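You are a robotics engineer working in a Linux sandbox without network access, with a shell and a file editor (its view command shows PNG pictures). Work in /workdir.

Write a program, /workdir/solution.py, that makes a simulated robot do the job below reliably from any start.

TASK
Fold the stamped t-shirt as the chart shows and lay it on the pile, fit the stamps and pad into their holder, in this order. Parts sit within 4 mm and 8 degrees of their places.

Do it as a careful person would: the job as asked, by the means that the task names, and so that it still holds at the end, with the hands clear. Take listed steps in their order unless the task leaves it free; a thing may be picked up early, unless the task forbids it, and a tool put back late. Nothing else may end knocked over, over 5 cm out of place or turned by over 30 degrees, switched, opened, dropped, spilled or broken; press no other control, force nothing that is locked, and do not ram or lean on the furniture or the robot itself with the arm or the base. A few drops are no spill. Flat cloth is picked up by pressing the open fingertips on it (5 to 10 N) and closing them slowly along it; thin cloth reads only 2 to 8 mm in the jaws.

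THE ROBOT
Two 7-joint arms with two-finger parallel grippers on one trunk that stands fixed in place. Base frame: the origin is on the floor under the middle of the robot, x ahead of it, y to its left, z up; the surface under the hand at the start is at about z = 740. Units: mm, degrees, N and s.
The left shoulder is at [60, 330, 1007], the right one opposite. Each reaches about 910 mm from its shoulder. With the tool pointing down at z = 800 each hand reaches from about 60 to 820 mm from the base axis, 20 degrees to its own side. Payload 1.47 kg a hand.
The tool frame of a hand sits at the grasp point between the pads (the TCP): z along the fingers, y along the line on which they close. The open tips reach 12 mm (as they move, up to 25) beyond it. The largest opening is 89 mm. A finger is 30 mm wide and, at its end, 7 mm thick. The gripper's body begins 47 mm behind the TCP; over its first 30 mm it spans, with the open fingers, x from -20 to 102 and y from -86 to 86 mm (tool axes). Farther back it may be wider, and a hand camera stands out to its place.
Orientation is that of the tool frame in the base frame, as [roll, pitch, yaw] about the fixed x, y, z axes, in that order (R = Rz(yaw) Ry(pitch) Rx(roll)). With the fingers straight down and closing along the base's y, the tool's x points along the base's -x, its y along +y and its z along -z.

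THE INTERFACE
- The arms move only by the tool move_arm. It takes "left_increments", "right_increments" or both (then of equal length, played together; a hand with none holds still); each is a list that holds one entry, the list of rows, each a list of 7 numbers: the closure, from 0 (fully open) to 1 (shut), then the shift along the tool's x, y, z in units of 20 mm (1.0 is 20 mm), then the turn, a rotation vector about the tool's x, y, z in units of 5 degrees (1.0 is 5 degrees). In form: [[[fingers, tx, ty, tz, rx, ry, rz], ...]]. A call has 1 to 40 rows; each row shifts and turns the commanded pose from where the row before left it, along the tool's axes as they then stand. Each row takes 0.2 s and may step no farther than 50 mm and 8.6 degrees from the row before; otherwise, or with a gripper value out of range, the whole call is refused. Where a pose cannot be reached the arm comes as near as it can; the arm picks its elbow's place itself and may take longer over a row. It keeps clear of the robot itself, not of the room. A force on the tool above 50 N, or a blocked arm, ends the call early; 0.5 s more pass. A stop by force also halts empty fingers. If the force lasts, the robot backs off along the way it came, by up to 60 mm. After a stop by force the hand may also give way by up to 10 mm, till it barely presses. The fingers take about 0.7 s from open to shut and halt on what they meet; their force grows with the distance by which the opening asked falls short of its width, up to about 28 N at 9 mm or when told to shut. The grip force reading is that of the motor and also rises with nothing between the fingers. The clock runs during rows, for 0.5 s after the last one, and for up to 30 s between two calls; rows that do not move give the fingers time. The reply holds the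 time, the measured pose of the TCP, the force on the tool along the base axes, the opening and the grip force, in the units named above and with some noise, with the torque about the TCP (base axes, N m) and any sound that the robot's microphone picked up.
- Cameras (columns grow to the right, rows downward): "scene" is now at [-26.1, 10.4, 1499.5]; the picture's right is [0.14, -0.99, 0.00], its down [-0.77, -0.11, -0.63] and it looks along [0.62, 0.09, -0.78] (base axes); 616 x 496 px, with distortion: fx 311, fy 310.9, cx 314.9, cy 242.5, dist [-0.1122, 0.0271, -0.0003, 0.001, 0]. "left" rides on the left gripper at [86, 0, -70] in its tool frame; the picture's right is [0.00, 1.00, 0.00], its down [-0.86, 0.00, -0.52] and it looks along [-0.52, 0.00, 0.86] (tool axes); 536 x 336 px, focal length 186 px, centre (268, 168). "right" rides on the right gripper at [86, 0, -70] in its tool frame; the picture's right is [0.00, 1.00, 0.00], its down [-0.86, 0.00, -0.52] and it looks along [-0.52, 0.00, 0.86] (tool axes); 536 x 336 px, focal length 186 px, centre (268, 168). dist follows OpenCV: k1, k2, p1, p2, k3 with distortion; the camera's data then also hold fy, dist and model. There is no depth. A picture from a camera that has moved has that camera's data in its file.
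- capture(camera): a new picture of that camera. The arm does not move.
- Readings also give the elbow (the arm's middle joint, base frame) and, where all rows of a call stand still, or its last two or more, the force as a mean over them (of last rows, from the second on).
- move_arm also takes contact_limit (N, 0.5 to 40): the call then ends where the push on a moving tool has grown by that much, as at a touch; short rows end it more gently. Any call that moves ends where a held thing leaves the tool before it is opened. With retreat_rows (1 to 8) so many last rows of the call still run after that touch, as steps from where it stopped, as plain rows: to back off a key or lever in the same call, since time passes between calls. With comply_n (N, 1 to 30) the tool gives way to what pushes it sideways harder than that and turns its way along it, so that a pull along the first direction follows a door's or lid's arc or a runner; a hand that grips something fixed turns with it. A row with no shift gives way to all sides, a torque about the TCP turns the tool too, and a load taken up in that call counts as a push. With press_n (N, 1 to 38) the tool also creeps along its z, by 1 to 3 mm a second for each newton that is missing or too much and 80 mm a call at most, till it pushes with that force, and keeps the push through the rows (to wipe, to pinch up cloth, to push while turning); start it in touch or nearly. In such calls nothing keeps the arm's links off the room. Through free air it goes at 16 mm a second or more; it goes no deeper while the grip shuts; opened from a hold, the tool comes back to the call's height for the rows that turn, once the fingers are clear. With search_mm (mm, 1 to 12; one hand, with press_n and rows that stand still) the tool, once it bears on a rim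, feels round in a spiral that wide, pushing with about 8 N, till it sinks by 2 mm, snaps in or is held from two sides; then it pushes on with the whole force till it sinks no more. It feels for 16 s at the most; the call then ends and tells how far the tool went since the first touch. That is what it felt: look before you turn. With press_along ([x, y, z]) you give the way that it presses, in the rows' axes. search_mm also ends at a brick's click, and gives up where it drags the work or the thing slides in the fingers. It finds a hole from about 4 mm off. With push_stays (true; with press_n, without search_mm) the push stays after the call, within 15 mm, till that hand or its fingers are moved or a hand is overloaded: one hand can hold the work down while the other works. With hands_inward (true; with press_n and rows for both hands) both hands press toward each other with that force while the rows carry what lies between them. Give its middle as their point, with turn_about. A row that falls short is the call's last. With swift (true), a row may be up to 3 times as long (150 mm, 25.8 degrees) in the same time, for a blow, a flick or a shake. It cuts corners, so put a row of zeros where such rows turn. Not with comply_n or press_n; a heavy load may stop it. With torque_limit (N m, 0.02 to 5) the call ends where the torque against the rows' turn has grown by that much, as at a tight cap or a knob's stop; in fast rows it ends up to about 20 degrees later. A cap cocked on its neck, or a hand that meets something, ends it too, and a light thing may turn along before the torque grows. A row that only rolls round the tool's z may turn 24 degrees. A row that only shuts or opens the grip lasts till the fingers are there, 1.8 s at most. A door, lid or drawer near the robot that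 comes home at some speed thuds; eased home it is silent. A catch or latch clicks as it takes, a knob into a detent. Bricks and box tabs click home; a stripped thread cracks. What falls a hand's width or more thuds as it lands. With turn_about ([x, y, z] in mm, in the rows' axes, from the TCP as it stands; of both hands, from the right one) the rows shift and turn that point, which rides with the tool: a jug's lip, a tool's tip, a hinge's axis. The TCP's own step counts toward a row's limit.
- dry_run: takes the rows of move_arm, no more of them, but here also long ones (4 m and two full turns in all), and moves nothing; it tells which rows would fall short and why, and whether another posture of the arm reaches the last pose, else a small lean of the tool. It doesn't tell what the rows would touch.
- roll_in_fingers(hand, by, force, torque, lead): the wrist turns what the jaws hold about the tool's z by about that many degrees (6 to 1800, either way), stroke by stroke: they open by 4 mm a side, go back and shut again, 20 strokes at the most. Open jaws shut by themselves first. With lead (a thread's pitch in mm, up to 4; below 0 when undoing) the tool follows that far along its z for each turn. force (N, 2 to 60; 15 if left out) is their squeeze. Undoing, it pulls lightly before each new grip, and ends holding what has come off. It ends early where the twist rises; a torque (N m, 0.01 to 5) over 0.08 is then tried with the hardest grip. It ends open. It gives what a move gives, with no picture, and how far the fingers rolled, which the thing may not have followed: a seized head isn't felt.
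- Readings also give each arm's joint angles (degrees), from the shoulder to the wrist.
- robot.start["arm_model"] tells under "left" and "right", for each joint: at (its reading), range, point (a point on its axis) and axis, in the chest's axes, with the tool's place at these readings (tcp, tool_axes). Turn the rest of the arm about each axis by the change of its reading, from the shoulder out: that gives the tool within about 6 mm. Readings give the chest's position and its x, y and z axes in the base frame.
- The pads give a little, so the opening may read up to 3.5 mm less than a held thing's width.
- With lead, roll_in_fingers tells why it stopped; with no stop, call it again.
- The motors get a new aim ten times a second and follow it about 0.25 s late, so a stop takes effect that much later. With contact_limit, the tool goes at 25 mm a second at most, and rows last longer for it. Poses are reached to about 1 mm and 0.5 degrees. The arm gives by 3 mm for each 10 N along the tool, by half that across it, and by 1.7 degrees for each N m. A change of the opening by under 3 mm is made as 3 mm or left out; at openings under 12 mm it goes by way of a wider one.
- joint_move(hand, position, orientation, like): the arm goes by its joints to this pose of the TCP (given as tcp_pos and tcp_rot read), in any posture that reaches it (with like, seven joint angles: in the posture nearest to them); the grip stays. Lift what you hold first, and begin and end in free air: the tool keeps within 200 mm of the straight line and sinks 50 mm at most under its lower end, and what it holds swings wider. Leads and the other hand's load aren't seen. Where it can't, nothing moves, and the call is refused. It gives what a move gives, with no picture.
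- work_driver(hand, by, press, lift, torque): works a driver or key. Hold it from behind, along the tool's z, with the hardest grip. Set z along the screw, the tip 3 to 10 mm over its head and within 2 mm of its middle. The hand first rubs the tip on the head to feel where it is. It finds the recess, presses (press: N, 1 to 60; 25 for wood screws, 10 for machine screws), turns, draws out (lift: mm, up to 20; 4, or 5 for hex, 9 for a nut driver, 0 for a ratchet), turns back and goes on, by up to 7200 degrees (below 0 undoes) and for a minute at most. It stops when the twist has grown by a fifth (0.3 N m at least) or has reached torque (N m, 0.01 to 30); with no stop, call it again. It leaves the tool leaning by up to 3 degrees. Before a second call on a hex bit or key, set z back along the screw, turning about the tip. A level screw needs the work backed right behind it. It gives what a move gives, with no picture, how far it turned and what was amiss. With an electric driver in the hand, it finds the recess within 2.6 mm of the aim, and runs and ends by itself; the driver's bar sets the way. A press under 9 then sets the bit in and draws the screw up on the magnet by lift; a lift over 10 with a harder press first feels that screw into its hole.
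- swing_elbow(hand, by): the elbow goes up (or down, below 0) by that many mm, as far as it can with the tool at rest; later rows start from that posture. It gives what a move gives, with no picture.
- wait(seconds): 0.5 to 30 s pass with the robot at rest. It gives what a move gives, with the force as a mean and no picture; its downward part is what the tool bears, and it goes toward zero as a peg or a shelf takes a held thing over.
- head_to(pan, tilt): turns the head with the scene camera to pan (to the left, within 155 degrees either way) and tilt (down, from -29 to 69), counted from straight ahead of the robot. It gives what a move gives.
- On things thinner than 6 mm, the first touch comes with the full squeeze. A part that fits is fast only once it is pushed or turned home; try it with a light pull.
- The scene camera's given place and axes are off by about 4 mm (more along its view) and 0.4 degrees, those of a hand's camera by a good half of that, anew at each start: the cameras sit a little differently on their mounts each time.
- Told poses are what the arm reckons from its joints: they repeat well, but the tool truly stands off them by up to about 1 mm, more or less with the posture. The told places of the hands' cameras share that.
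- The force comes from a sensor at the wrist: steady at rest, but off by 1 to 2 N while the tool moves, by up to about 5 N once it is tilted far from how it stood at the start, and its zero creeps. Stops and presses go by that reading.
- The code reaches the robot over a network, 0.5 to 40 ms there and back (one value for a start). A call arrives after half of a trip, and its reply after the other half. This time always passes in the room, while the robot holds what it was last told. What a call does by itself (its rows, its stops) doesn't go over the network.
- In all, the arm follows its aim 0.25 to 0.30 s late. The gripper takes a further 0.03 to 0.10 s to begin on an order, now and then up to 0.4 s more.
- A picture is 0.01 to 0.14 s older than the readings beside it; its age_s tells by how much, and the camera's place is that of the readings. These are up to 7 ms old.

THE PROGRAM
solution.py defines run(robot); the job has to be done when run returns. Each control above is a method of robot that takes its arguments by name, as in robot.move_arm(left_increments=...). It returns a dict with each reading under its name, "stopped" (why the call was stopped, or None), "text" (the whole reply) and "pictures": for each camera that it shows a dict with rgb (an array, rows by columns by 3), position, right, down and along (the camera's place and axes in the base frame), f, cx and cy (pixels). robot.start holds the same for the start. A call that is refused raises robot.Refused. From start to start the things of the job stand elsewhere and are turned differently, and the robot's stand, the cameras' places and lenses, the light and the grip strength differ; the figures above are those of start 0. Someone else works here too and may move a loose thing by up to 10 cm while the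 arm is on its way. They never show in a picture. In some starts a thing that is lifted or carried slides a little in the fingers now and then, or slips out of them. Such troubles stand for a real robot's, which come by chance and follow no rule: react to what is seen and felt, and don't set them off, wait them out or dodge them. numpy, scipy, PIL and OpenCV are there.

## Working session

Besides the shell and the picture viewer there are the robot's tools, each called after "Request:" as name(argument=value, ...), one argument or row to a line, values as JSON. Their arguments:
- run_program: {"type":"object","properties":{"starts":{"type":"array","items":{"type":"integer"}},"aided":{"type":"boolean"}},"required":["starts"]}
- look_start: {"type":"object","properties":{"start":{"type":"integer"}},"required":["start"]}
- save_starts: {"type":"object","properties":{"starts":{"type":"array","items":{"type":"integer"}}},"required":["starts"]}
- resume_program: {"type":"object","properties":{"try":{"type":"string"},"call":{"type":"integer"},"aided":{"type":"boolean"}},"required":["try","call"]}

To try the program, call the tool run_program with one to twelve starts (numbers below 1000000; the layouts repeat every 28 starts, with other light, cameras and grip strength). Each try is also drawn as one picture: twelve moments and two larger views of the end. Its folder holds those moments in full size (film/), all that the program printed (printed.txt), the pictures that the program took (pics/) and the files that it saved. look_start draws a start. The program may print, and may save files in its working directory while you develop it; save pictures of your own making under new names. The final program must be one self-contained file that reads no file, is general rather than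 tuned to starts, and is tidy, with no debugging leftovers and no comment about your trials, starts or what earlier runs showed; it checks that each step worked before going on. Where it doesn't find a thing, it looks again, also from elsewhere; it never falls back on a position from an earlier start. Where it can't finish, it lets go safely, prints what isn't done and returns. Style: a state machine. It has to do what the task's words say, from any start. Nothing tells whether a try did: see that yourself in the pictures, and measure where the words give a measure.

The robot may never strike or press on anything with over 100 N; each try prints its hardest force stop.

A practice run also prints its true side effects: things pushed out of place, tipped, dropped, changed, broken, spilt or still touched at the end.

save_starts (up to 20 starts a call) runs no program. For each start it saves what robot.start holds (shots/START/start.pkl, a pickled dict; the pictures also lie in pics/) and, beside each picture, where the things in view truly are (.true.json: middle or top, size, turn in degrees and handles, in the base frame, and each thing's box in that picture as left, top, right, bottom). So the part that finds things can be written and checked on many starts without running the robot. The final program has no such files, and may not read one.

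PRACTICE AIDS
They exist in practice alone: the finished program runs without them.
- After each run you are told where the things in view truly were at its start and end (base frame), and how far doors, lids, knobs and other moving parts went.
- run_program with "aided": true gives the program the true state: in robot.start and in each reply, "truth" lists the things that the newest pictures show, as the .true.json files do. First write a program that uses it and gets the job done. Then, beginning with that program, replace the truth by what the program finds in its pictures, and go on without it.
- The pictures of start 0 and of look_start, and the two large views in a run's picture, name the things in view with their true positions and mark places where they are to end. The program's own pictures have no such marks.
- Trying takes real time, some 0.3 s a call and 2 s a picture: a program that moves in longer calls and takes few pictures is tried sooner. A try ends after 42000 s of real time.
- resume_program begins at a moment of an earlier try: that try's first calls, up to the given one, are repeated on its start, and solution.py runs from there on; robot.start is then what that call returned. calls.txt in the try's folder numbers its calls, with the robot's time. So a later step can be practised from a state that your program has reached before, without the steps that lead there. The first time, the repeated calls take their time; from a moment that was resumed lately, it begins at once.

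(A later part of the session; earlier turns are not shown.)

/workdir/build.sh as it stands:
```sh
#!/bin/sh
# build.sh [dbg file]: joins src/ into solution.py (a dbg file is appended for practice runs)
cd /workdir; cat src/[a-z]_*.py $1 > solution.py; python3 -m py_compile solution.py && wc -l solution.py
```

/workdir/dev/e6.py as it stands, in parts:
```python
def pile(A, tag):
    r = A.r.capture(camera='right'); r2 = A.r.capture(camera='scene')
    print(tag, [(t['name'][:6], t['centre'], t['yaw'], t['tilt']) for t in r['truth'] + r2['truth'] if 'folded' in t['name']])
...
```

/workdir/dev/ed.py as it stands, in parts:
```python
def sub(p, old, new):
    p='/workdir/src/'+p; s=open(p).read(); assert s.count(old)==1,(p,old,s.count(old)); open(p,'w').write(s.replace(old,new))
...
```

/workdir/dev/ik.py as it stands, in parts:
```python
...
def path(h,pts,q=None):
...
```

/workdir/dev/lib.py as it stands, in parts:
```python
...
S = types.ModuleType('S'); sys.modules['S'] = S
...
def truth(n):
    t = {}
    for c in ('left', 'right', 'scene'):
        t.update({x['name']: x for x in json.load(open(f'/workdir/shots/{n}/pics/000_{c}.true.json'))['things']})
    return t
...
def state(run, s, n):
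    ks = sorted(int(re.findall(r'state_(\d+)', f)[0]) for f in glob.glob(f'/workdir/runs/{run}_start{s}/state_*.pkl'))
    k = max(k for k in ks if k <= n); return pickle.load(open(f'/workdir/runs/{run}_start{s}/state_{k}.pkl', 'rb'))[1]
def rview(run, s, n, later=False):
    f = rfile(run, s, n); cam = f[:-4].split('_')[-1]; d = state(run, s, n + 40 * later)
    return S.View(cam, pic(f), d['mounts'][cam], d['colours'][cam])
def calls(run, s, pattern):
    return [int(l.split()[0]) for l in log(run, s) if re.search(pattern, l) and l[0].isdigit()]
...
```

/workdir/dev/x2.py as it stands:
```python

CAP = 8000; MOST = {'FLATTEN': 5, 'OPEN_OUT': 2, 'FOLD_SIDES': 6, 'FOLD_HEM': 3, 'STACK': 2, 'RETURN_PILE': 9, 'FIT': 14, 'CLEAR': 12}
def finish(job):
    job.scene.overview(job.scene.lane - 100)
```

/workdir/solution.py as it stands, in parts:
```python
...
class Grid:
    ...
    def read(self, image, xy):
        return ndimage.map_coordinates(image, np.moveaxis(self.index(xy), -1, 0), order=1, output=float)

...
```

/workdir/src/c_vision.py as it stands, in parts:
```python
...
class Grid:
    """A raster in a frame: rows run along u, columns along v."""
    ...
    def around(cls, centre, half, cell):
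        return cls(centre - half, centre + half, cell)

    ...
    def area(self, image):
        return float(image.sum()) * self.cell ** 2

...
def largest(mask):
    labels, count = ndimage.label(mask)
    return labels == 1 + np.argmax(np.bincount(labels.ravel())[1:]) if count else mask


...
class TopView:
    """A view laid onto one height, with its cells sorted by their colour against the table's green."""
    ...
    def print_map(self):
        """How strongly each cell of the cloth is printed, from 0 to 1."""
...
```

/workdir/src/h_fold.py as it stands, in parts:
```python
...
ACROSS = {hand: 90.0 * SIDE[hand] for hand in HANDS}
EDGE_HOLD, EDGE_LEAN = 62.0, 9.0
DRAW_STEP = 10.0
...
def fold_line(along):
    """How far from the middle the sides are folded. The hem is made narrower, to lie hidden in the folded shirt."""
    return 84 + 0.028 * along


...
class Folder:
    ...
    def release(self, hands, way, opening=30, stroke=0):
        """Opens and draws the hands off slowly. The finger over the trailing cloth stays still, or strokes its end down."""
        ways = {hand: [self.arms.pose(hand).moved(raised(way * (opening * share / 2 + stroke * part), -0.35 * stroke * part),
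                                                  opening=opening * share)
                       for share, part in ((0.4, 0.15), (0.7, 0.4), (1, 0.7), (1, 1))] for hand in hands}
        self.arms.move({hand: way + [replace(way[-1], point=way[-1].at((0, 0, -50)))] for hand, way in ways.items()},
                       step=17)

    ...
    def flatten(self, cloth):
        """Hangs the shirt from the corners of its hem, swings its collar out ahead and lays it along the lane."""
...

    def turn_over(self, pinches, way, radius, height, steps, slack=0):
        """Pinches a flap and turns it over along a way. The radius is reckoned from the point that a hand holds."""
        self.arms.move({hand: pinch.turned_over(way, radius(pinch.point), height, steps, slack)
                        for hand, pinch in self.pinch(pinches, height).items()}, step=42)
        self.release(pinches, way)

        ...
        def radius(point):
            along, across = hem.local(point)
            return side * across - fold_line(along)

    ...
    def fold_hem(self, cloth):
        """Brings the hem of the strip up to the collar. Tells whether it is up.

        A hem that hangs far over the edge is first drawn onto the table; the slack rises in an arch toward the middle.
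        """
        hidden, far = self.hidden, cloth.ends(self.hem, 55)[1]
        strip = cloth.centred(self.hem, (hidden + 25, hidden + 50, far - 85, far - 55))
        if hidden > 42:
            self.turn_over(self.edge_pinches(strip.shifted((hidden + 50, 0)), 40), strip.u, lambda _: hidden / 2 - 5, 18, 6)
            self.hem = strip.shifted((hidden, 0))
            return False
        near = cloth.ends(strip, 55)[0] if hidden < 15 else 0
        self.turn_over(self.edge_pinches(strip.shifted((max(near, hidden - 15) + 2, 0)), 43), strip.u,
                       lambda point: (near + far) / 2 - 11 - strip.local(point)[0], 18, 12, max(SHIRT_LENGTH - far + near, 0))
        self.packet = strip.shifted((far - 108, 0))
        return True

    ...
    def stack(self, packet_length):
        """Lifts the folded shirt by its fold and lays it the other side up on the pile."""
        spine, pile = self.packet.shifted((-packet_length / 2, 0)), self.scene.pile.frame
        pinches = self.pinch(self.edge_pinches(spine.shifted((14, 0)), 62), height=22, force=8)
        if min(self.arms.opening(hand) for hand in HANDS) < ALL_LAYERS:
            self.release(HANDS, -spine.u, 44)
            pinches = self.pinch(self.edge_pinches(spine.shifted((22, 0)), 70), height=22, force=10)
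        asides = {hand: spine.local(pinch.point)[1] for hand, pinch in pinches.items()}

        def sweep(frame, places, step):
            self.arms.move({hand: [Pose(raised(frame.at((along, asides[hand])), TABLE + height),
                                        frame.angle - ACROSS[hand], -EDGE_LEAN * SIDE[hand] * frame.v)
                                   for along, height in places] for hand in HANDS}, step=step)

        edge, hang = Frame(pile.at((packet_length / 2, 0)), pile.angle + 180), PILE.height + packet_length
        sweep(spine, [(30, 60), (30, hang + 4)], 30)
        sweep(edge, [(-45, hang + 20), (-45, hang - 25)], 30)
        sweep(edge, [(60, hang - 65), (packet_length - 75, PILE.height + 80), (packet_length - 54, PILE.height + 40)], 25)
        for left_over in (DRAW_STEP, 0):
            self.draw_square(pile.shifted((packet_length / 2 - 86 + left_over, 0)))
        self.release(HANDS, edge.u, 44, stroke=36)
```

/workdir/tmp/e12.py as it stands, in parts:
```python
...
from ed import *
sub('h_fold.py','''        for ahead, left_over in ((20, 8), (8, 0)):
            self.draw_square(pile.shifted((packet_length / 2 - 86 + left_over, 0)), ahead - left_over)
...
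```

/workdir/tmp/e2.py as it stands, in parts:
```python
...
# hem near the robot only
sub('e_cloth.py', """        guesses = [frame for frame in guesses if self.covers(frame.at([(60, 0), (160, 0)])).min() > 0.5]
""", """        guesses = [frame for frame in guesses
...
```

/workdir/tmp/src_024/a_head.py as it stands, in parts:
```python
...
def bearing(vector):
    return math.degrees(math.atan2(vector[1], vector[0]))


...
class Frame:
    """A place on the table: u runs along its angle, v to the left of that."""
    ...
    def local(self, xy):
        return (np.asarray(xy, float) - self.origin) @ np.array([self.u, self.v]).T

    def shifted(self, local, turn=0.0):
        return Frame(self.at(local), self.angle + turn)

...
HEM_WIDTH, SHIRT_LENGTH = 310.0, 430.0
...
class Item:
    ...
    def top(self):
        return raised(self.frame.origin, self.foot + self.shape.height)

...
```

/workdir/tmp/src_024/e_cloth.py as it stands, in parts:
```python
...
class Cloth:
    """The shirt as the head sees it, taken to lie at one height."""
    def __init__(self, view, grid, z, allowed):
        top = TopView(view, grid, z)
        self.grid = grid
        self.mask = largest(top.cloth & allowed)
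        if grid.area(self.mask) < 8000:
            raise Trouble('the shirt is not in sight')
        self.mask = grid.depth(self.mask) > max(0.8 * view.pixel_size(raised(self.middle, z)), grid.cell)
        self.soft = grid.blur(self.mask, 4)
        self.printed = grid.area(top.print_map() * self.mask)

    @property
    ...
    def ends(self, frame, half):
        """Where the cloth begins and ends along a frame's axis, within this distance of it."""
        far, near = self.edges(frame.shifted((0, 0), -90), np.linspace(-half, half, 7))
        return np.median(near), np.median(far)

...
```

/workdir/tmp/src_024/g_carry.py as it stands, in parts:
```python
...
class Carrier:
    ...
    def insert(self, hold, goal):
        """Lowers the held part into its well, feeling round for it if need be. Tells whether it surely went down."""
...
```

```bash
cd /workdir && cat > tmp/t38.py <<'E'
import sys; sys.path.insert(0,'/workdir/dev')
from lib import *
seen={}
for d in glob.glob('/workdir/shots/*'):
    n=int(d.split('/')[-1])
    if n%28 in seen: continue
    t=truth(n).get('stamped t-shirt')
    if not t: continue
    c=np.array(t['own_corners']+[t['neck']])[:,:2]-t['centre'][:2]; a=S.bearing(c[3]); seen[n%28]=(round(a),S.Frame(np.zeros(2),a).local(c).round().astype(int).tolist(),t['lies_open'])
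for k in sorted(seen): print(k,*seen[k])
P=[]
for d in sorted(glob.glob('/workdir/runs/02[234]_start*')):
    run,s=d.split('/')[-1].split('_start')
    for n in calls(run,s,'overview<flatten.* PIC scene'):
        st=state(run,s,n); g=S.Grid((st['table'][0]-40,st['lane']-270),(st['table'][0]+480,st['lane']+270),2.5)
        try: P.append(round(S.Cloth(rview(run,s,n),g,745,np.True_).printed))
        except Exception as e: pass
print(sorted(P)[::4],sorted(P)[-8:])
E
python3 tmp/t38.py | cut -c1-250
```

```text
0 -60 [[17, 9], [-49, 21], [-91, 29], [99, 0], [-86, 75]] 0.24
1 -23 [[17, 9], [-48, 23], [-90, 31], [99, 0], [-85, 78]] 0.24
2 -45 [[16, 9], [-49, 23], [-90, 30], [98, 0], [-88, 78]] 0.24
3 -39 [[17, 10], [-48, 23], [-89, 30], [99, 0], [-87, 76]] 0.24
4 -40 [[16, 9], [-49, 21], [-90, 30], [98, 0], [-86, 76]] 0.24
5 -36 [[17, 9], [-49, 22], [-90, 31], [99, 0], [-86, 77]] 0.24
6 -45 [[17, 9], [-49, 23], [-91, 30], [98, 0], [-85, 77]] 0.24
7 -33 [[16, 8], [-49, 21], [-91, 29], [98, 0], [-86, 75]] 0.24
8 -71 [[17, 9], [-48, 22], [-89, 30], [100, 0], [-85, 78]] 0.24
9 -41 [[17, 8], [-49, 22], [-90, 30], [98, 0], [-86, 76]] 0.24
10 -58 [[17, 8], [-48, 23], [-90, 31], [99, 0], [-85, 77]] 0.24
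11 -63 [[17, 8], [-48, 22], [-90, 30], [98, 0], [-86, 76]] 0.23
12 -43 [[18, 9], [-48, 22], [-89, 30], [99, 0], [-85, 77]] 0.24
13 -36 [[17, 9], [-48, 22], [-90, 31], [100, 0], [-85, 77]] 0.24
14 -35 [[17, 9], [-48, 22], [-90, 30], [98, 0], [-86, 77]] 0.24
15 -51 [[18, 9], [-48, 22], [-89, 30], [99, 0], [-85, 77]] 0.24
16 -57 [[16, 9], [-49, 22], [-90, 29], [98, 0], [-86, 76]] 0.24
17 -48 [[17, 9], [-49, 22], [-90, 30], [99, 0], [-85, 77]] 0.24
18 -67 [[16, 8], [-49, 22], [-91, 29], [99, 0], [-86, 76]] 0.24
19 -59 [[17, 9], [-49, 22], [-91, 30], [99, 0], [-86, 77]] 0.24
20 -39 [[17, 10], [-48, 23], [-90, 31], [98, 0], [-85, 78]] 0.24
21 -66 [[17, 9], [-48, 22], [-90, 29], [99, 0], [-86, 77]] 0.24
22 -54 [[17, 8], [-49, 21], [-90, 29], [99, 0], [-86, 76]] 0.24
23 -45 [[17, 8], [-48, 21], [-90, 29], [99, 0], [-86, 76]] 0.24
24 -63 [[17, 8], [-49, 21], [-90, 29], [99, 0], [-86, 76]] 0.24
25 -68 [[18, 9], [-48, 23], [-89, 30], [100, 0], [-85, 77]] 0.24
26 -57 [[17, 8], [-49, 22], [-90, 29], [98, 0], [-86, 76]] 0.24
27 -62 [[17, 9], [-48, 23], [-89, 30], [99, 0], [-85, 78]] 0.24
[143, 352, 434, 560, 677, 766, 811, 900, 938, 1054, 1208, 1236, 1424, 1488, 1717, 1799, 1988, 4435, 8183] [2247, 2282, 2419, 4435, 4565, 6013, 6799, 8183]
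```

```bash
cd /workdir && cat > tmp/t39.py <<'E'
# final stack: true footprint corners against the slab, and what the program sees sticking out
import sys; sys.path.insert(0,'/workdir/dev')
from lib import *
for run in sys.argv[1:]:
  for d in sorted(glob.glob(f'/workdir/runs/{run}_start*')):
    s=d.split('_start')[1]; ns=calls(run,s,'inspect.* PIC ')
    if not ns: continue
    n=ns[-1]; out=''
    if os.path.exists(d+'/truth.jsonl'):
      for l in open(d+'/truth.jsonl'):
        x=json.loads(l)
        if x['n']>n: break
        sl=[t for t in x['things'] if t['name']=='folded t-shirt']
        if len(sl)==2: t=max(sl,key=lambda t:t['centre'][2]); f=S.Frame(np.array(t['centre'][:2]),t['yaw']+90)
        sh=[t for t in x['things'] if 'neck' in t] or sh
      c=f.local(np.array(sh[0]['corners'])[:,:2]); c=c[np.lexsort((c[:,1]>0,c[:,0]>0))]
      out=f"corners {c.round().astype(int).tolist()} neck {f.local(sh[0]['neck'][:2]).round()} top {sh[0]['top_z']} open {sh[0]['lies_open']}"
    p=state(run,s,n)['pile']; pile=S.Frame(p[1],p[2]); g=S.Grid.around(pile.origin,200,2.0)
    c=S.Cloth(rview(run,s,n),g,795,np.True_); loc=pile.local(c.points)
    print(run,s,out,'seen',np.round([loc[:,0].max()-114,-loc[:,0].min()-114,loc[:,1].max()-94,-loc[:,1].min()-94]).astype(int))
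E
python3 tmp/t39.py 022 023 024 029 030 | cut -c1-200
```

```text
022 396 corners [[-110, -70], [-105, 79], [107, -88], [118, 61]] neck [113.  -9.] top 821.0 open 0.26 seen [ 2  2 -3 -1]
022 398 corners [[-101, -81], [-108, 83], [113, -72], [89, 102]] neck [108.  15.] top 816.0 open 0.27 seen [ 8  2 10 -4]
022 400 corners [[-112, -76], [-105, 84], [96, -98], [110, 69]] neck [107. -20.] top 818.0 open 0.27 seen [ 1  2 -6  6]
022 402 corners [[-112, -81], [-108, 81], [101, -94], [116, 75]] neck [114.  -5.] top 817.0 open 0.28 seen [ 7  2 -4  2]
022 403 corners [[-107, -77], [-108, 78], [101, -97], [108, 70]] neck [108. -17.] top 818.0 open 0.27 seen [ 6  1 -4  4]
022 404 corners [[-94, -74], [-112, 69], [104, -95], [111, 81]] neck [116. -15.] top 828.0 open 0.28 seen [ 8 10 -3 -1]
022 405 corners [[-103, -81], [-106, 80], [118, -76], [109, 93]] neck [118.  13.] top 817.0 open 0.27 seen [ 6 -5  2 -7]
022 409 corners [[-111, -75], [-113, 82], [105, -72], [94, 99]] neck [105.   8.] top 821.0 open 0.27 seen [ 2  3  4 -5]
022 413 corners [[-97, -84], [-96, 86], [104, -69], [103, 69]] neck [98. -0.] top 820.0 open 0.24 seen [-7 -1  8 -7]
022 416 corners [[-91, -80], [-103, 79], [110, -81], [108, 83]] neck [110.  -3.] top 820.0 open 0.26 seen [ 6 -5 -4 -3]
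022 417 corners [[-106, -79], [-106, 87], [109, -78], [103, 91]] neck [110.  11.] top 818.0 open 0.27 seen [ 7  0 -2 -6]
023 421 corners [[-107, -85], [-104, 95], [119, -72], [113, 92]] neck [119.   5.] top 817.0 open 0.29 seen [8 2 4 0]
023 422 corners [[-112, -82], [-105, 92], [111, -88], [112, 97]] neck [118.   0.] top 819.0 open 0.3 seen [7 4 6 0]
023 425 corners [[-104, -88], [-104, 87], [112, -93], [120, 80]] neck [120.  -8.] top 818.0 open 0.3 seen [ 6  2  2 -4]
023 434 corners [[-116, -86], [-117, 88], [99, -99], [119, 72]] neck [117.  -5.] top 820.0 open 0.31 seen [ 8 12 10 14]
023 436 corners [[-101, -87], [-114, 78], [126, -73], [110, 95]] neck [120.   6.] top 821.0 open 0.29 seen [ 5  7 -2  0]
023 438 corners [[-96, -82], [-105, 80], [121, -64], [112, 78]] neck [116.   2.] top 822.0 open 0.26 seen [11  3 -3 -4]
023 443 corners [[-113, -82], [-118, 90], [109, -82], [116, 69]] neck [109.  17.] top 819.0 open 0.3 seen [ 6 13  3 -2]
024 452 corners [[-106, -80], [-116, 85], [107, -73], [98, 94]] neck [104.  17.] top 824.0 open 0.27 seen [ 2  5  1 -6]
024 456 corners [[-114, -85], [-100, 90], [83, -107], [101, 61]] neck [ 97. -29.] top 817.0 open 0.28 seen [-4  4  4 10]
024 457 corners [[-105, -81], [-108, 81], [110, -84], [108, 92]] neck [118.   2.] top 818.0 open 0.28 seen [ 8  3  5 -5]
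024 460 corners [[-108, -71], [-112, 78], [110, -82], [103, 88]] neck [111.   9.] top 823.0 open 0.28 seen [ 6 10 -3  3]
024 463 corners [[-93, -83], [-99, 76], [104, -86], [96, 79]] neck [107.  -8.] top 823.0 open 0.26 seen [ 6 -9 -4  3]
024 467 corners [[-106, -78], [-113, 74], [115, -68], [109, 82]] neck [113.   3.] top 821.0 open 0.27 seen [-2  6 -5 -7]
024 468 corners [[-104, -81], [-105, 76], [102, -74], [95, 79]] neck [96.  9.] top 819.0 open 0.25 seen [-5  2 -4  1]
024 470 corners [[-100, -80], [-108, 84], [114, -84], [119, 75]] neck [119.  -4.] top 819.0 open 0.28 seen [12  3 -4 -1]
024 471 corners [[-102, -79], [-104, 81], [104, -93], [111, 75]] neck [112. -13.] top 819.0 open 0.27 seen [ 2 -2 -3  4]
024 474 corners [[-103, -83], [-98, 83], [97, -95], [106, 67]] neck [100. -27.] top 824.0 open 0.24 seen [-2 -2 -6  5]
024 475 corners [[-108, -82], [-108, 83], [131, -57], [105, 73]] neck [111.  -5.] top 823.0 open 0.26 seen [12  4 -1 -2]
024 488 corners [[-102, -82], [-109, 80], [101, -75], [84, 109]] neck [102.  22.] top 820.0 open 0.27 seen [-6  2  8 -6]
029 468 corners [[-104, -80], [-106, 80], [108, -81], [108, 78]] neck [107.   7.] top 814.0 open 0.26 seen [ 3  2 -4  3]
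030 468 corners [[-95, -81], [-101, 82], [115, -77], [121, 61]] neck [107.   9.] top 821.0 open 0.25 seen [ 5 -3 -4 -1]
```

```bash
cd /workdir && cat > tmp/e13.py <<'E'
import sys; sys.path.insert(0,'/workdir/dev')
from ed import *
sub('h_fold.py','return 84 + 0.028 * along','return 88 + 0.025 * along')
sub('h_fold.py','EDGE_HOLD, EDGE_LEAN = 62.0, 9.0','EDGE_HOLD, EDGE_LEAN = 64.0, 9.0')
sub('h_fold.py','packet_length / 2 - 86 + left_over','packet_length / 2 - 90 + left_over')
sub('h_fold.py','''    def turn_over(self, pinches, way, radius, height, steps, slack=0):''','''    def turn_over(self, pinches, way, radius, height, steps, slack=0, stroke=0):''')
sub('h_fold.py','''radius(pinch.point), height, steps, slack)
                        for hand, pinch in self.pinch(pinches, height).items()}, step=42)
        self.release(pinches, way)''','''radius(pinch.point), height + stroke / 2, steps, slack)
                        for hand, pinch in self.pinch(pinches, height).items()}, step=42)
        self.release(pinches, way, stroke=stroke)''')
sub('h_fold.py','''        near = cloth.ends(strip, 55)[0] if hidden < 15 else 0
''','''        near = cloth.ends(strip, 55)[0] if hidden < 15 else far - SHIRT_LENGTH
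''')
sub('h_fold.py','''                       lambda point: (near + far) / 2 - 11 - strip.local(point)[0], 18, 12, max(SHIRT_LENGTH - far + near, 0))
        self.packet = strip.shifted((far - 108, 0))''','''                       lambda point: (near + far) / 2 - 14 - strip.local(point)[0], 18, 12,
                       slack=max(SHIRT_LENGTH - far + near, 0), stroke=28)
        self.packet = strip.shifted((far - 110, 0))''')
sub('e_cloth.py','''        self.printed = grid.area(top.print_map() * self.mask)
''','')
sub('e_cloth.py','''        top = TopView(view, grid, z)
        self.grid = grid
        self.mask = largest(top.cloth & allowed)''','''        self.grid = grid
        self.mask = largest(TopView(view, grid, z).cloth & allowed)''')
E
python3 tmp/e13.py; sed -i 's/CAP = 8000/CAP = 11500/' dev/x2.py; grep -n 'printed\|\.outside(' src/*.py | cut -c1-140; sed -n '/def fold_hem/,$p' src/h_fold.py; cat src/g_carry.py
```

```text
src/c_vision.py:134:        """How strongly each cell of the cloth is printed, from 0 to 1."""
src/c_vision.py:302:    printed = top.print_map()
src/c_vision.py:303:    _, frame = best_rectangle(grid, top.cloth + 4 * printed, (PILE_LENGTH, PILE_WIDTH))
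src/c_vision.py:304:    marks, plain = grid.blur(printed, 7), grid.blur(top.cloth * (1 - printed), 7)
src/f_scene.py:212:        return seen.frame.near(pile, 50, 12) and shirt.outside(self.pile.outline, 15) < 300
    def fold_hem(self, cloth):
        """Brings the hem of the strip up to the collar. Tells whether it is up.

        A hem that hangs far over the edge is first drawn onto the table; the slack rises in an arch toward the middle.
        """
        hidden, far = self.hidden, cloth.ends(self.hem, 55)[1]
        strip = cloth.centred(self.hem, (hidden + 25, hidden + 50, far - 85, far - 55))
        if hidden > 42:
            self.turn_over(self.edge_pinches(strip.shifted((hidden + 50, 0)), 40), strip.u, lambda _: hidden / 2 - 5, 18, 6)
            self.hem = strip.shifted((hidden, 0))
            return False
        near = cloth.ends(strip, 55)[0] if hidden < 15 else far - SHIRT_LENGTH
        self.turn_over(self.edge_pinches(strip.shifted((max(near, hidden - 15) + 2, 0)), 43), strip.u,
                       lambda point: (near + far) / 2 - 14 - strip.local(point)[0], 18, 12,
                       slack=max(SHIRT_LENGTH - far + near, 0), stroke=28)
        self.packet = strip.shifted((far - 110, 0))
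        return True

    def draw_square(self, goal):
        """Draws the shirt on over the pile till its print comes to a goal, each hand as far as its side lags."""
        guess = goal.shifted((DRAW_STEP, 0))
        seen = find_print(self.eyes.look_toward(np.array([500.0, self.scene.lane])), guess) or guess
        along, across = goal.local(seen.origin)
        skew = np.clip(math.radians(wrap(seen.angle - goal.angle)) * 0.6 + across / 250, -0.2, 0.2)
        pull = max(along, abs(skew) * EDGE_HOLD / 2)
        self.arms.move({hand: [self.arms.pose(hand).moved(raised(-goal.u * (pull + SIDE[hand] * skew * EDGE_HOLD), 0))]
                        for hand in HANDS}, step=8)

    def stack(self, packet_length):
        """Lifts the folded shirt by its fold and lays it the other side up on the pile."""
        spine, pile = self.packet.shifted((-packet_length / 2, 0)), self.scene.pile.frame
        pinches = self.pinch(self.edge_pinches(spine.shifted((14, 0)), 62), height=22, force=8)
        if min(self.arms.opening(hand) for hand in HANDS) < ALL_LAYERS:
            self.release(HANDS, -spine.u, 44)
            pinches = self.pinch(self.edge_pinches(spine.shifted((22, 0)), 70), height=22, force=10)
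        asides = {hand: spine.local(pinch.point)[1] for hand, pinch in pinches.items()}

        def sweep(frame, places, step):
            self.arms.move({hand: [Pose(raised(frame.at((along, asides[hand])), TABLE + height),
                                        frame.angle - ACROSS[hand], -EDGE_LEAN * SIDE[hand] * frame.v)
                                   for along, height in places] for hand in HANDS}, step=step)

        edge, hang = Frame(pile.at((packet_length / 2, 0)), pile.angle + 180), PILE.height + packet_length
        sweep(spine, [(30, 60), (30, hang + 4)], 30)
        sweep(edge, [(-45, hang + 20), (-45, hang - 25)], 30)
        sweep(edge, [(60, hang - 65), (packet_length - 75, PILE.height + 80), (packet_length - 54, PILE.height + 40)], 25)
        for left_over in (DRAW_STEP, 0):
            self.draw_square(pile.shifted((packet_length / 2 - 90 + left_over, 0)))
        self.release(HANDS, edge.u, 44, stroke=36)


# ---------------------------------------------------------------- carrying rigid things

GRIP_HEIGHT, RIM_HEIGHT = 11.0, 9.3
CARRY_HEIGHT = 9.0
NUDGES = [radius * heading(angle) for radius, first in ((1.6, 0), (2.6, 45), (3.6, 0)) for angle in range(first, 360, 90)]
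SHUT_TIPS = raised(rectangle(30, 14), 0)
FINGER_FOOT = np.array([(x, y) for x in (-15, 0, 15) for y in (0, 11)])


@dataclass(frozen=True)
class Hold:
    """How a hand holds a thing: the closing line in the thing's frame, and the lean about that line."""
    hand: str
    closing: float
    width: float
    middle: tuple
    lean: float

    def pose(self, item, opening=None):
        yaw = item.frame.angle + self.closing - 90
        height = item.foot + (RIM_HEIGHT if item.shape is HOLDER else GRIP_HEIGHT)
        height += 15 * abs(math.sin(math.radians(self.lean)))
        tips = Pose(raised(item.frame.at(self.middle), height), yaw, self.lean * heading(yaw), opening)
        return replace(tips, point=tips.at((0, 0, tips_short(self.width))))

    def fingers(self, item):
        frame = item.frame.shifted(self.middle, self.closing - 90)
        return frame.at(np.vstack([(FINGER_FOOT + [0, self.width / 2]) * [1, side] for side in (1, -1)]))


class Carrier:
    """Picks up stamps, pad and holder and sets them down."""

    def __init__(self, arms, eyes, scene):
        self.arms, self.eyes, self.scene = arms, eyes, scene

    def finger_room(self, hold, item):
        return min((gap_to(outline, hold.fingers(item)) for outline in self.scene.obstacles(item)), default=20)

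    def cost(self, hold, item):
        pose = hold.pose(item)
        gap = self.finger_room(hold, item) if self.scene.table.allows(hold.hand, pose) else 0
        if gap < 0.5:
            return math.inf
        gap = gap if self.scene.heap is None else min(gap, gap_to(self.scene.heap, hold.fingers(item)))
        return 2 * max(12 - gap, 0) + 0.4 * abs(hold.lean) + 0.1 * max(240 - span(hold.hand, pose.point), 0)

    def plan(self, item, goal, period):
        """The best hold for bringing a thing to a goal that may be turned by steps of a period, or None."""
        goals = [replace(goal, frame=goal.frame.shifted((0, 0), turn)) for turn in range(0, 360, period)]
        best = (math.inf, None)
        for lean, hand, (closing, width, middle), flip in itertools.product(
                (0, -8, 8, -16, 16, -24), HANDS, item.shape.grips, (0, 180)):
            hold = Hold(hand, closing + flip, width, middle, lean)
            cost = self.cost(hold, item) if 0.8 * abs(lean) < best[0] else math.inf
            for turned in goals if cost < best[0] else ():
                roll = abs(twist(hand, hold.pose(item)) - twist(hand, hold.pose(turned)))
                total = cost + self.cost(hold, turned) + 0.01 * roll
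                if total < best[0]:
                    best = (total, (hold, turned))
        return best[1]

    def free_places(self, item, barred=np.False_):
        """Free places for a thing, on the green table before the one beside it, and the nearest first."""
        scene = self.scene
        green = ROOM.depth(ROOM.fill(scene.table.outline)) > 8
        free = (green & scene.table.bare(ROOM) | scene.table.spare) & ~barred
        taken = scene.obstacles(replace(item, foot=TABLE)) + [scene.pile.outline]
        taken += [] if scene.heap is None else [scene.heap]
        for outline in taken + ([] if item.shape is HOLDER else [scene.home(scene.holder).outline]):
            free &= ~ROOM.fill(outline, 28)
        depth, spots = ROOM.depth(free), ROOM.xy[::4, ::4].reshape(-1, 2)
        places = []
        for angle in (0, 90) if item.shape is HOLDER else (item.frame.angle,):
            rim = Frame(np.zeros(2), angle).at(np.vstack([edge_samples(item.shape.outline, 20)[0], item.shape.outline]))
            places += [Item(item.shape, Frame(spot, angle))
                       for spot in spots[ROOM.read(depth, spots[:, None] + rim).min(axis=1) > 4]]
        return sorted(places, key=lambda place: length(place.top - item.top) + 400 * (place.top[1] > scene.table.left))

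    def carry_to_any(self, item, places):
        """Carries a thing to the first of some places for which there is a hold. Tells whether there was one."""
        for place in places[::3][:30]:
            plan = self.plan(item, place, 180 if item.shape is HOLDER else 90)
            if plan:
                self.carry(item, *plan)
                return True
        return False

    def set_aside(self, item, barred):
        """Carries a thing out of a barred area, if it can to a place from which one hand can bring it where it belongs."""
        home = self.scene.home(self.scene.holder).frame.shifted(item.shape.well or (0, 0))
        places = self.free_places(item, barred)
        for ends, reach in (((item.frame, home), 725), ((item.frame, home), 770), ((item.frame,), 770)):
            hands = [hand for hand in HANDS if all(span(hand, end.origin) < 770 for end in ends)]
            if self.carry_to_any(item, [place for place in places if any(span(hand, place.top) < reach for hand in hands)]):
                return
        self.relay(item)

    def relay(self, item):
        """Carries a thing to a place where either hand can take it anew."""
        if not self.carry_to_any(item, [place for place in self.free_places(item) if length(place.top - item.top) > 100
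                                        and all(span(hand, place.top) < 700 for hand in HANDS)]):
            raise Trouble(f'there is no free place for the {item.shape.name}')

    def bring(self, item, goal):
        """Carries a thing to its goal, or else to a place from which it can be brought there."""
        plan = self.plan(item, goal, item.shape.period)
        if plan:
            self.carry(item, *plan)
        else:
            self.relay(item)

    @staticmethod
    def hover(hold, item, opening=None):
        """The pose from which the hand's camera sees a thing or a well."""
        pose = hold.pose(item, opening)
        return replace(pose, point=pose.at((-45, 0, -150 if item.shape is HOLDER else -60)))

    def sight(self, hand, item):
        """Finds a thing in the hand's picture, about where it was."""
        view, scene = self.eyes.look(hand), self.scene
        if item.shape is HOLDER:
            seen, score = fit(view, item, 14, 5)
            if score > 0.3:
                return scene.update(seen)
        for label in labels_near(view, item.frame.origin, item.foot, 20)[:1] if item.shape is not HOLDER else ():
            seen, score = identify(view, label, [shape for shape in PARTS if shape not in scene.fitted], item.foot)[0]
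            if is_part(seen, score + 0.1 * (seen.shape is item.shape)) and scene.update(seen).shape is item.shape:
                turn = wrap(seen.frame.angle - item.frame.angle, item.shape.period) * (item.shape is not ROUND)
                return scene.update(replace(seen, frame=Frame(seen.frame.origin, item.frame.angle + turn)))
        scene.lose(item.shape, item.frame.origin)
        raise Trouble(f'the {item.shape.name} is not where it was')

    def approach(self, hold, item, opening):
        arms, hand = self.arms, hold.hand
        arms.rest(OTHER[hand])
        if not self.eyes.trued(hand) and item.foot == TABLE:
            with contextlib.suppress(Trouble):
                self.scene.true_camera(item, hand=hand)
        arms.travel({hand: self.hover(hold, item, opening)})
        seen = self.sight(hand, item)
        if not seen.frame.near(item.frame, 15, 15):
            raise Trouble(f'the {item.shape.name} has been moved')
        return seen

    def check_grip(self, hold, item):
        if not -4.5 < self.arms.opening(hold.hand) - hold.width < 2.5:
            raise Trouble(f'the {item.shape.name} is not squarely in the fingers')

    def carry(self, item, hold, goal):
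        arms, scene, hand = self.arms, self.scene, hold.hand
        spare = np.clip(self.finger_room(hold, item), 3.5, 6.5 if item.shape is HOLDER else 9)
        opening = min(hold.width + 2 * spare, FULL_OPENING)
        item = self.approach(hold, item, opening)
        if item.shape is HOLDER:
            scene.homes.setdefault(HOLDER, item)
        try:
            pose = hold.pose(item, opening)
            arms.move({hand: [pose.lifted(45), pose.lifted(22), pose.lifted(22)]})
            arms.move({hand: [pose]}, contact_limit=8)
            arms.grip(hand, 0)
            self.check_grip(hold, item)
            self.skim(hold, item, hold.pose(goal), 45 if goal.foot > TABLE else 0)
            down = self.insert(hold, goal) if goal.foot > TABLE else self.lower(hand, hold.pose(goal), CARRY_HEIGHT) < 2.5
            arms.grip(hand, min(hold.width + 8, FULL_OPENING))
            arms.lift_off(hand, 35)
        except Trouble:
            scene.lose(item.shape, arms.pose(hand).point[:2])
            raise
        if goal.foot > TABLE and down:
            scene.fitted.add(item.shape)
            scene.update(scene.well(item.shape))
        else:
            arms.move({hand: [self.hover(hold, goal, FULL_OPENING)]})
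            self.sight(hand, goal if goal.foot == TABLE else replace(goal, foot=goal.foot + WELL_DEPTH / 2))

    def skim(self, hold, item, goal, short=0):
        """Carries a thing to above a goal, or so far short of it that the camera sees the goal.

        The thing stays just clear of the table and of what stands on it, so that it cannot fall far.
        """
        hand, relief, held = hold.hand, self.scene.relief(item), hold.pose(item)
        level = held.point[2] - item.foot + TABLE
        hull = cv2.convexHull(np.float32(np.vstack([item.outline, hold.fingers(item)])))[:, 0]
        hull = Frame(held.point[:2], held.yaw).local(hull)
        corners = self.arms.way_to(hand, goal.moved(raised(short * heading(goal.yaw), level - goal.point[2])), level)[:-1]
        poses = corners[:1]
        for last, following in zip(corners, corners[1:]):
            count = 1 + int(max(length(following.point - last.point) / 28, abs(following.yaw - last.yaw) / 7))
            poses += [Arms.between(hand, last, following, (k + 1) / count, True) for k in range(count)]
        heights = [relief[ROOM.fill(Frame(pose.point[:2], pose.yaw).at(hull))].max() for pose in poses]
        self.arms.move({hand: [Pose(raised(pose.point[:2], level + height + CARRY_HEIGHT), pose.yaw, hold.lean * heading(pose.yaw))
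                               for pose, height in zip(poses, ndimage.maximum_filter1d(heights, 3))]}, step=36)
        self.check_grip(hold, item)

    def lower(self, hand, pose, start):
        """Lowers the held thing from a height until it stands. Tells by how much the hand stayed above the pose."""
        self.arms.move({hand: [pose.lifted(start)] * 2}, step=20)
        self.arms.follow({hand: [pose.lifted(-5)]}, step=4, contact_limit=3.5)
        if self.arms.opening(hand) < 15:
            raise Trouble('the held thing slipped out')
        return self.arms.pose(hand).point[2] - pose.point[2]

    def insert(self, hold, goal):
        """Lowers the held part into its well, feeling round for it if need be. Tells whether it surely went down."""
        scene, hand = self.scene, hold.hand
        holder, score = fit(self.eyes.look(hand), scene.holder, 4, 2, scene.fitted, 0.2)
        if score > 0.3:
            turn = goal.frame.angle - scene.holder.frame.angle
            goal = replace(goal, frame=scene.update(holder).frame.shifted(goal.shape.well, turn))
        pose = hold.pose(goal)
        self.skim(hold, goal, pose)
        first = short = self.lower(hand, pose, WELL_DEPTH + 12)
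        for nudge in [*NUDGES, np.zeros(2)]:
            if short < max(first - 6, WELL_DEPTH - 3):
                break
            self.arms.move({hand: [self.arms.pose(hand).lifted(2.5)]})
            short = self.lower(hand, pose.moved(pose.axes[:, :2] @ nudge * [1, 1, 0]), first + 2.5)
        return short < 2.5

    def feel_seat(self, item):
        """Touches a part that lies on the holder, to learn how high it stands. Tells whether it is in its well."""
        arms, well = self.arms, self.scene.well(item.shape)
        hand = min(HANDS, key=lambda hand: length(item.top - SHOULDER[hand]))
        poses = [stretched(hand, Pose(item.top, azimuth(hand, item.top) + 180 + turn, opening=0))
                 for turn in sorted(range(-160, 161, 40), key=abs)]
        arms.rest(OTHER[hand])
        arms.travel({hand: max(poses, key=lambda pose: self.scene.table.allows(hand, pose.lifted(-14))).lifted(18)})
        touched = arms.touch_down(hand, 32, 3)
        foot = arms.pose(hand).at(SHUT_TIPS)[:, 2].min() - item.shape.height
        arms.move({hand: [arms.pose(hand).lifted(30), arms.pose(hand).lifted(40, opening=FULL_OPENING)]}, step=15)
        if not touched:
            self.scene.lose(item.shape, item.frame.origin)
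            raise Trouble(f'the {item.shape.name} is not where it was')
        self.scene.update(replace(item, foot=foot))
        return foot < well.foot + 2.5 and length(item.frame.origin - well.frame.origin) < 6
```

```bash
cd /workdir && cp -r src tmp/src_031 && cat dev/x2.py && cat dev/log.py | head -80 && ./build.sh "dev/log.py dev/x2.py" && wc -l solution.py && python3 -c "import ast;ast.parse(open('solution.py').read())"
```

```text
CAP = 11500; MOST = {'FLATTEN': 5, 'OPEN_OUT': 2, 'FOLD_SIDES': 6, 'FOLD_HEM': 3, 'STACK': 2, 'RETURN_PILE': 9, 'FIT': 14, 'CLEAR': 12}
def finish(job):
    job.scene.overview(job.scene.lane - 100)


import sys, time, json, pickle, traceback, copy, base64, zlib
T0 = time.time()
def LOG(*a):
    with open('log.txt', 'a') as f: print(*a, file=f)
def r0(x): return np.round(np.asarray(x, float)).astype(int).tolist()
class Spy:
    def __init__(s, robot): s.r = robot; s.start = robot.start; s.Refused = robot.Refused; s.n = 0; s.t = robot.start['t']; s.keep(robot.start)
    def keep(s, r):
        if r.get('truth'):
            with open('truth.jsonl', 'a') as f: f.write(json.dumps({'n': s.n, 'things': r['truth']}) + '\n')
    def __getattr__(s, k):
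        def call(**kw):
            s.n += 1; f = sys._getframe(1); who = []
            while f and len(who) < 4:
                if f.f_code.co_name not in ('call', 'follow', 'move', 'run', '<module>', 'look', 'wrapped') and f.f_globals is globals(): who.append(f.f_code.co_name)
                f = f.f_back
            who = '<'.join(who)
            try: r = getattr(s.r, k)(**kw)
            except s.Refused as e:
                LOG(s.n, who, k, 'REFUSED', e); raise
            if k == 'dry_run':
                LOG(s.n, who, 'DRY', r['text'][:300].replace('\n', ' ')); return r
            s.keep(r)
            if k == 'capture':
                t = [x for x in r.get('truth') or [] if 'own_corners' in x]
                LOG(s.n, who, 'PIC', kw['camera'], *([r0(t[0]['own_corners']), 'neck', r0(t[0]['neck']), 'top', t[0]['top_z']] if t and 'neck' in t[0] else []))
            else:
                s.t = r['t']; hands = [h for h in HANDS if h + '_increments' in kw or kw.get('hand') == h]
                LOG(s.n, who, k if k != 'move_arm' else len(kw[hands[0] + '_increments'][0]), f"t{r['t']:.0f} R{time.time() - T0:.0f}",
                    *[f"{h[0]}{r0(r[h + '_tcp_pos'])} j{r0(r[h + '_joint angles'])[2::2]} o{r[h + '_opening']} F{r0(r[h + '_contact_force'])}" for h in hands], 'STOP ' + str(r['stopped'])[:90] if r['stopped'] else '')
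                if 'short' in r['text'] or 'reach' in r['text'] or 'near as' in r['text']: LOG('  ..', [l[:300] for l in r['text'].split('\n') if 'short' in l or 'reach' in l or 'near as' in l])
            return r
        return call
def snapshot(job):
    sights = [(z, w, [((v.camera, {k: x for k, x in v.picture.items() if k != 'rgb'}), p) for v, p in vs]) for z, w, vs in job.eyes.sightings]
    item = lambda i: i and (i.shape.name, i.frame.origin, i.frame.angle, i.foot)
    fr = lambda f: f and (f.origin, f.angle)
    sc = job.scene; t = sc.table
    return dict(mounts=job.eyes.mounts, colours=job.eyes.colours, sights=sights, heights=[((v.camera, {k: x for k, x in v.picture.items() if k != 'rgb'}), z) for v, z in job.eyes.heights],
                table=t and (t.front, t.left, t.right, fr(t.chart), t.chart_width, np.packbits(t.spare)), lane=sc.lane, heap=sc.heap,
                holder=item(sc.holder), pile=item(sc.pile), parts=[item(i) for i in sc.parts.values()], fitted=[s.name for s in sc.fitted],
                homes=[item(i) for i in sc.homes.values()], hem=fr(job.folder.hem), packet=fr(job.folder.packet), cover=sc.cover,
                asked=job.arms.asked, resting=job.arms.resting, job={k: v for k, v in vars(job).items() if isinstance(v, (bool, int, float, list))})
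def restore(job, d):
    shapes = {s.name: s for s in (*PARTS, HOLDER, PILE)}
    item = lambda i: i and Item(shapes[i[0]], Frame(i[1], i[2]), i[3])
    fr = lambda f: f and Frame(*f)
    e, sc = job.eyes, job.scene; e.mounts, e.colours = d['mounts'], d['colours']; e.heights = [(View(c, p, e.mounts[c]), z) for (c, p), z in d.get('heights', [])]
    e.sightings = [(z, w, [(View(c, p, e.mounts[c]), px) for (c, p), px in vs]) for z, w, vs in d['sights']]
    t = d['table']; sc.table = Table(t[0], t[1], t[2], fr(t[3]), t[4], np.unpackbits(t[5])[:ROOM.shape[0] * ROOM.shape[1]].reshape(ROOM.shape) > 0)
    sc.lane, sc.heap, sc.holder, sc.pile = d['lane'], d['heap'], item(d['holder']), item(d['pile'])
    sc.parts = {i.shape: i for i in map(item, d['parts'])}; sc.fitted = {shapes[n] for n in d['fitted']}; sc.homes = {i.shape: i for i in map(item, d['homes'])}
    job.folder.hem, job.folder.packet, sc.cover = fr(d['hem']), fr(d['packet']), d.get('cover')
    vars(job).update(d['job']); job.arms.asked = d['asked']; job.arms.resting = d['resting']; job.arms.clearance = sc.table.chart_gap
def watched(job, spy):
    def wrapper(state, step):
        def wrapped():
            LOG('==', state.name, 'call', spy.n, 't', round(spy.t)); pickle.dump((state.name, snapshot(job)), open(f'state_{spy.n}.pkl', 'wb'))
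            if state.name in STOP or time.time() - T0 > CAP or job.visits[state] > MOST.get(state.name, 99): finish(job); raise Enough
            try: return step()
            except Trouble as e:
                LOG('!! TROUBLE', e); raise
        return wrapped
    for state in LIMITS: setattr(job, state.name.lower(), wrapper(state, getattr(job, state.name.lower())))
def traced(cls, name, show):
    f = getattr(cls, name)
    def wrapped(*a, **k):
        r = f(*a, **k)
        try: LOG('  ..', name, show(r, *a))
        except Exception as e: LOG('  ..', name, 'log error', e)
        return r
    setattr(cls, name, wrapped)
FR = lambda f: f and f'({f.origin[0]:.1f},{f.origin[1]:.1f},{f.angle:.1f})'
IT = lambda i: i and i.shape.name.split()[0] + FR(i.frame)
traced(Carrier, 'sight', lambda r, *a: IT(r))
traced(Carrier, 'plan', lambda r, s, i, g, p: r and (IT(i), IT(r[1]), r[0].hand, r[0].closing, r[0].lean))
traced(Scene, 'name_part', lambda r, *a: IT(r))
traced(Carrier, 'lower', lambda r, *a: round(r, 1))
2200 solution.py
2200 solution.py
```

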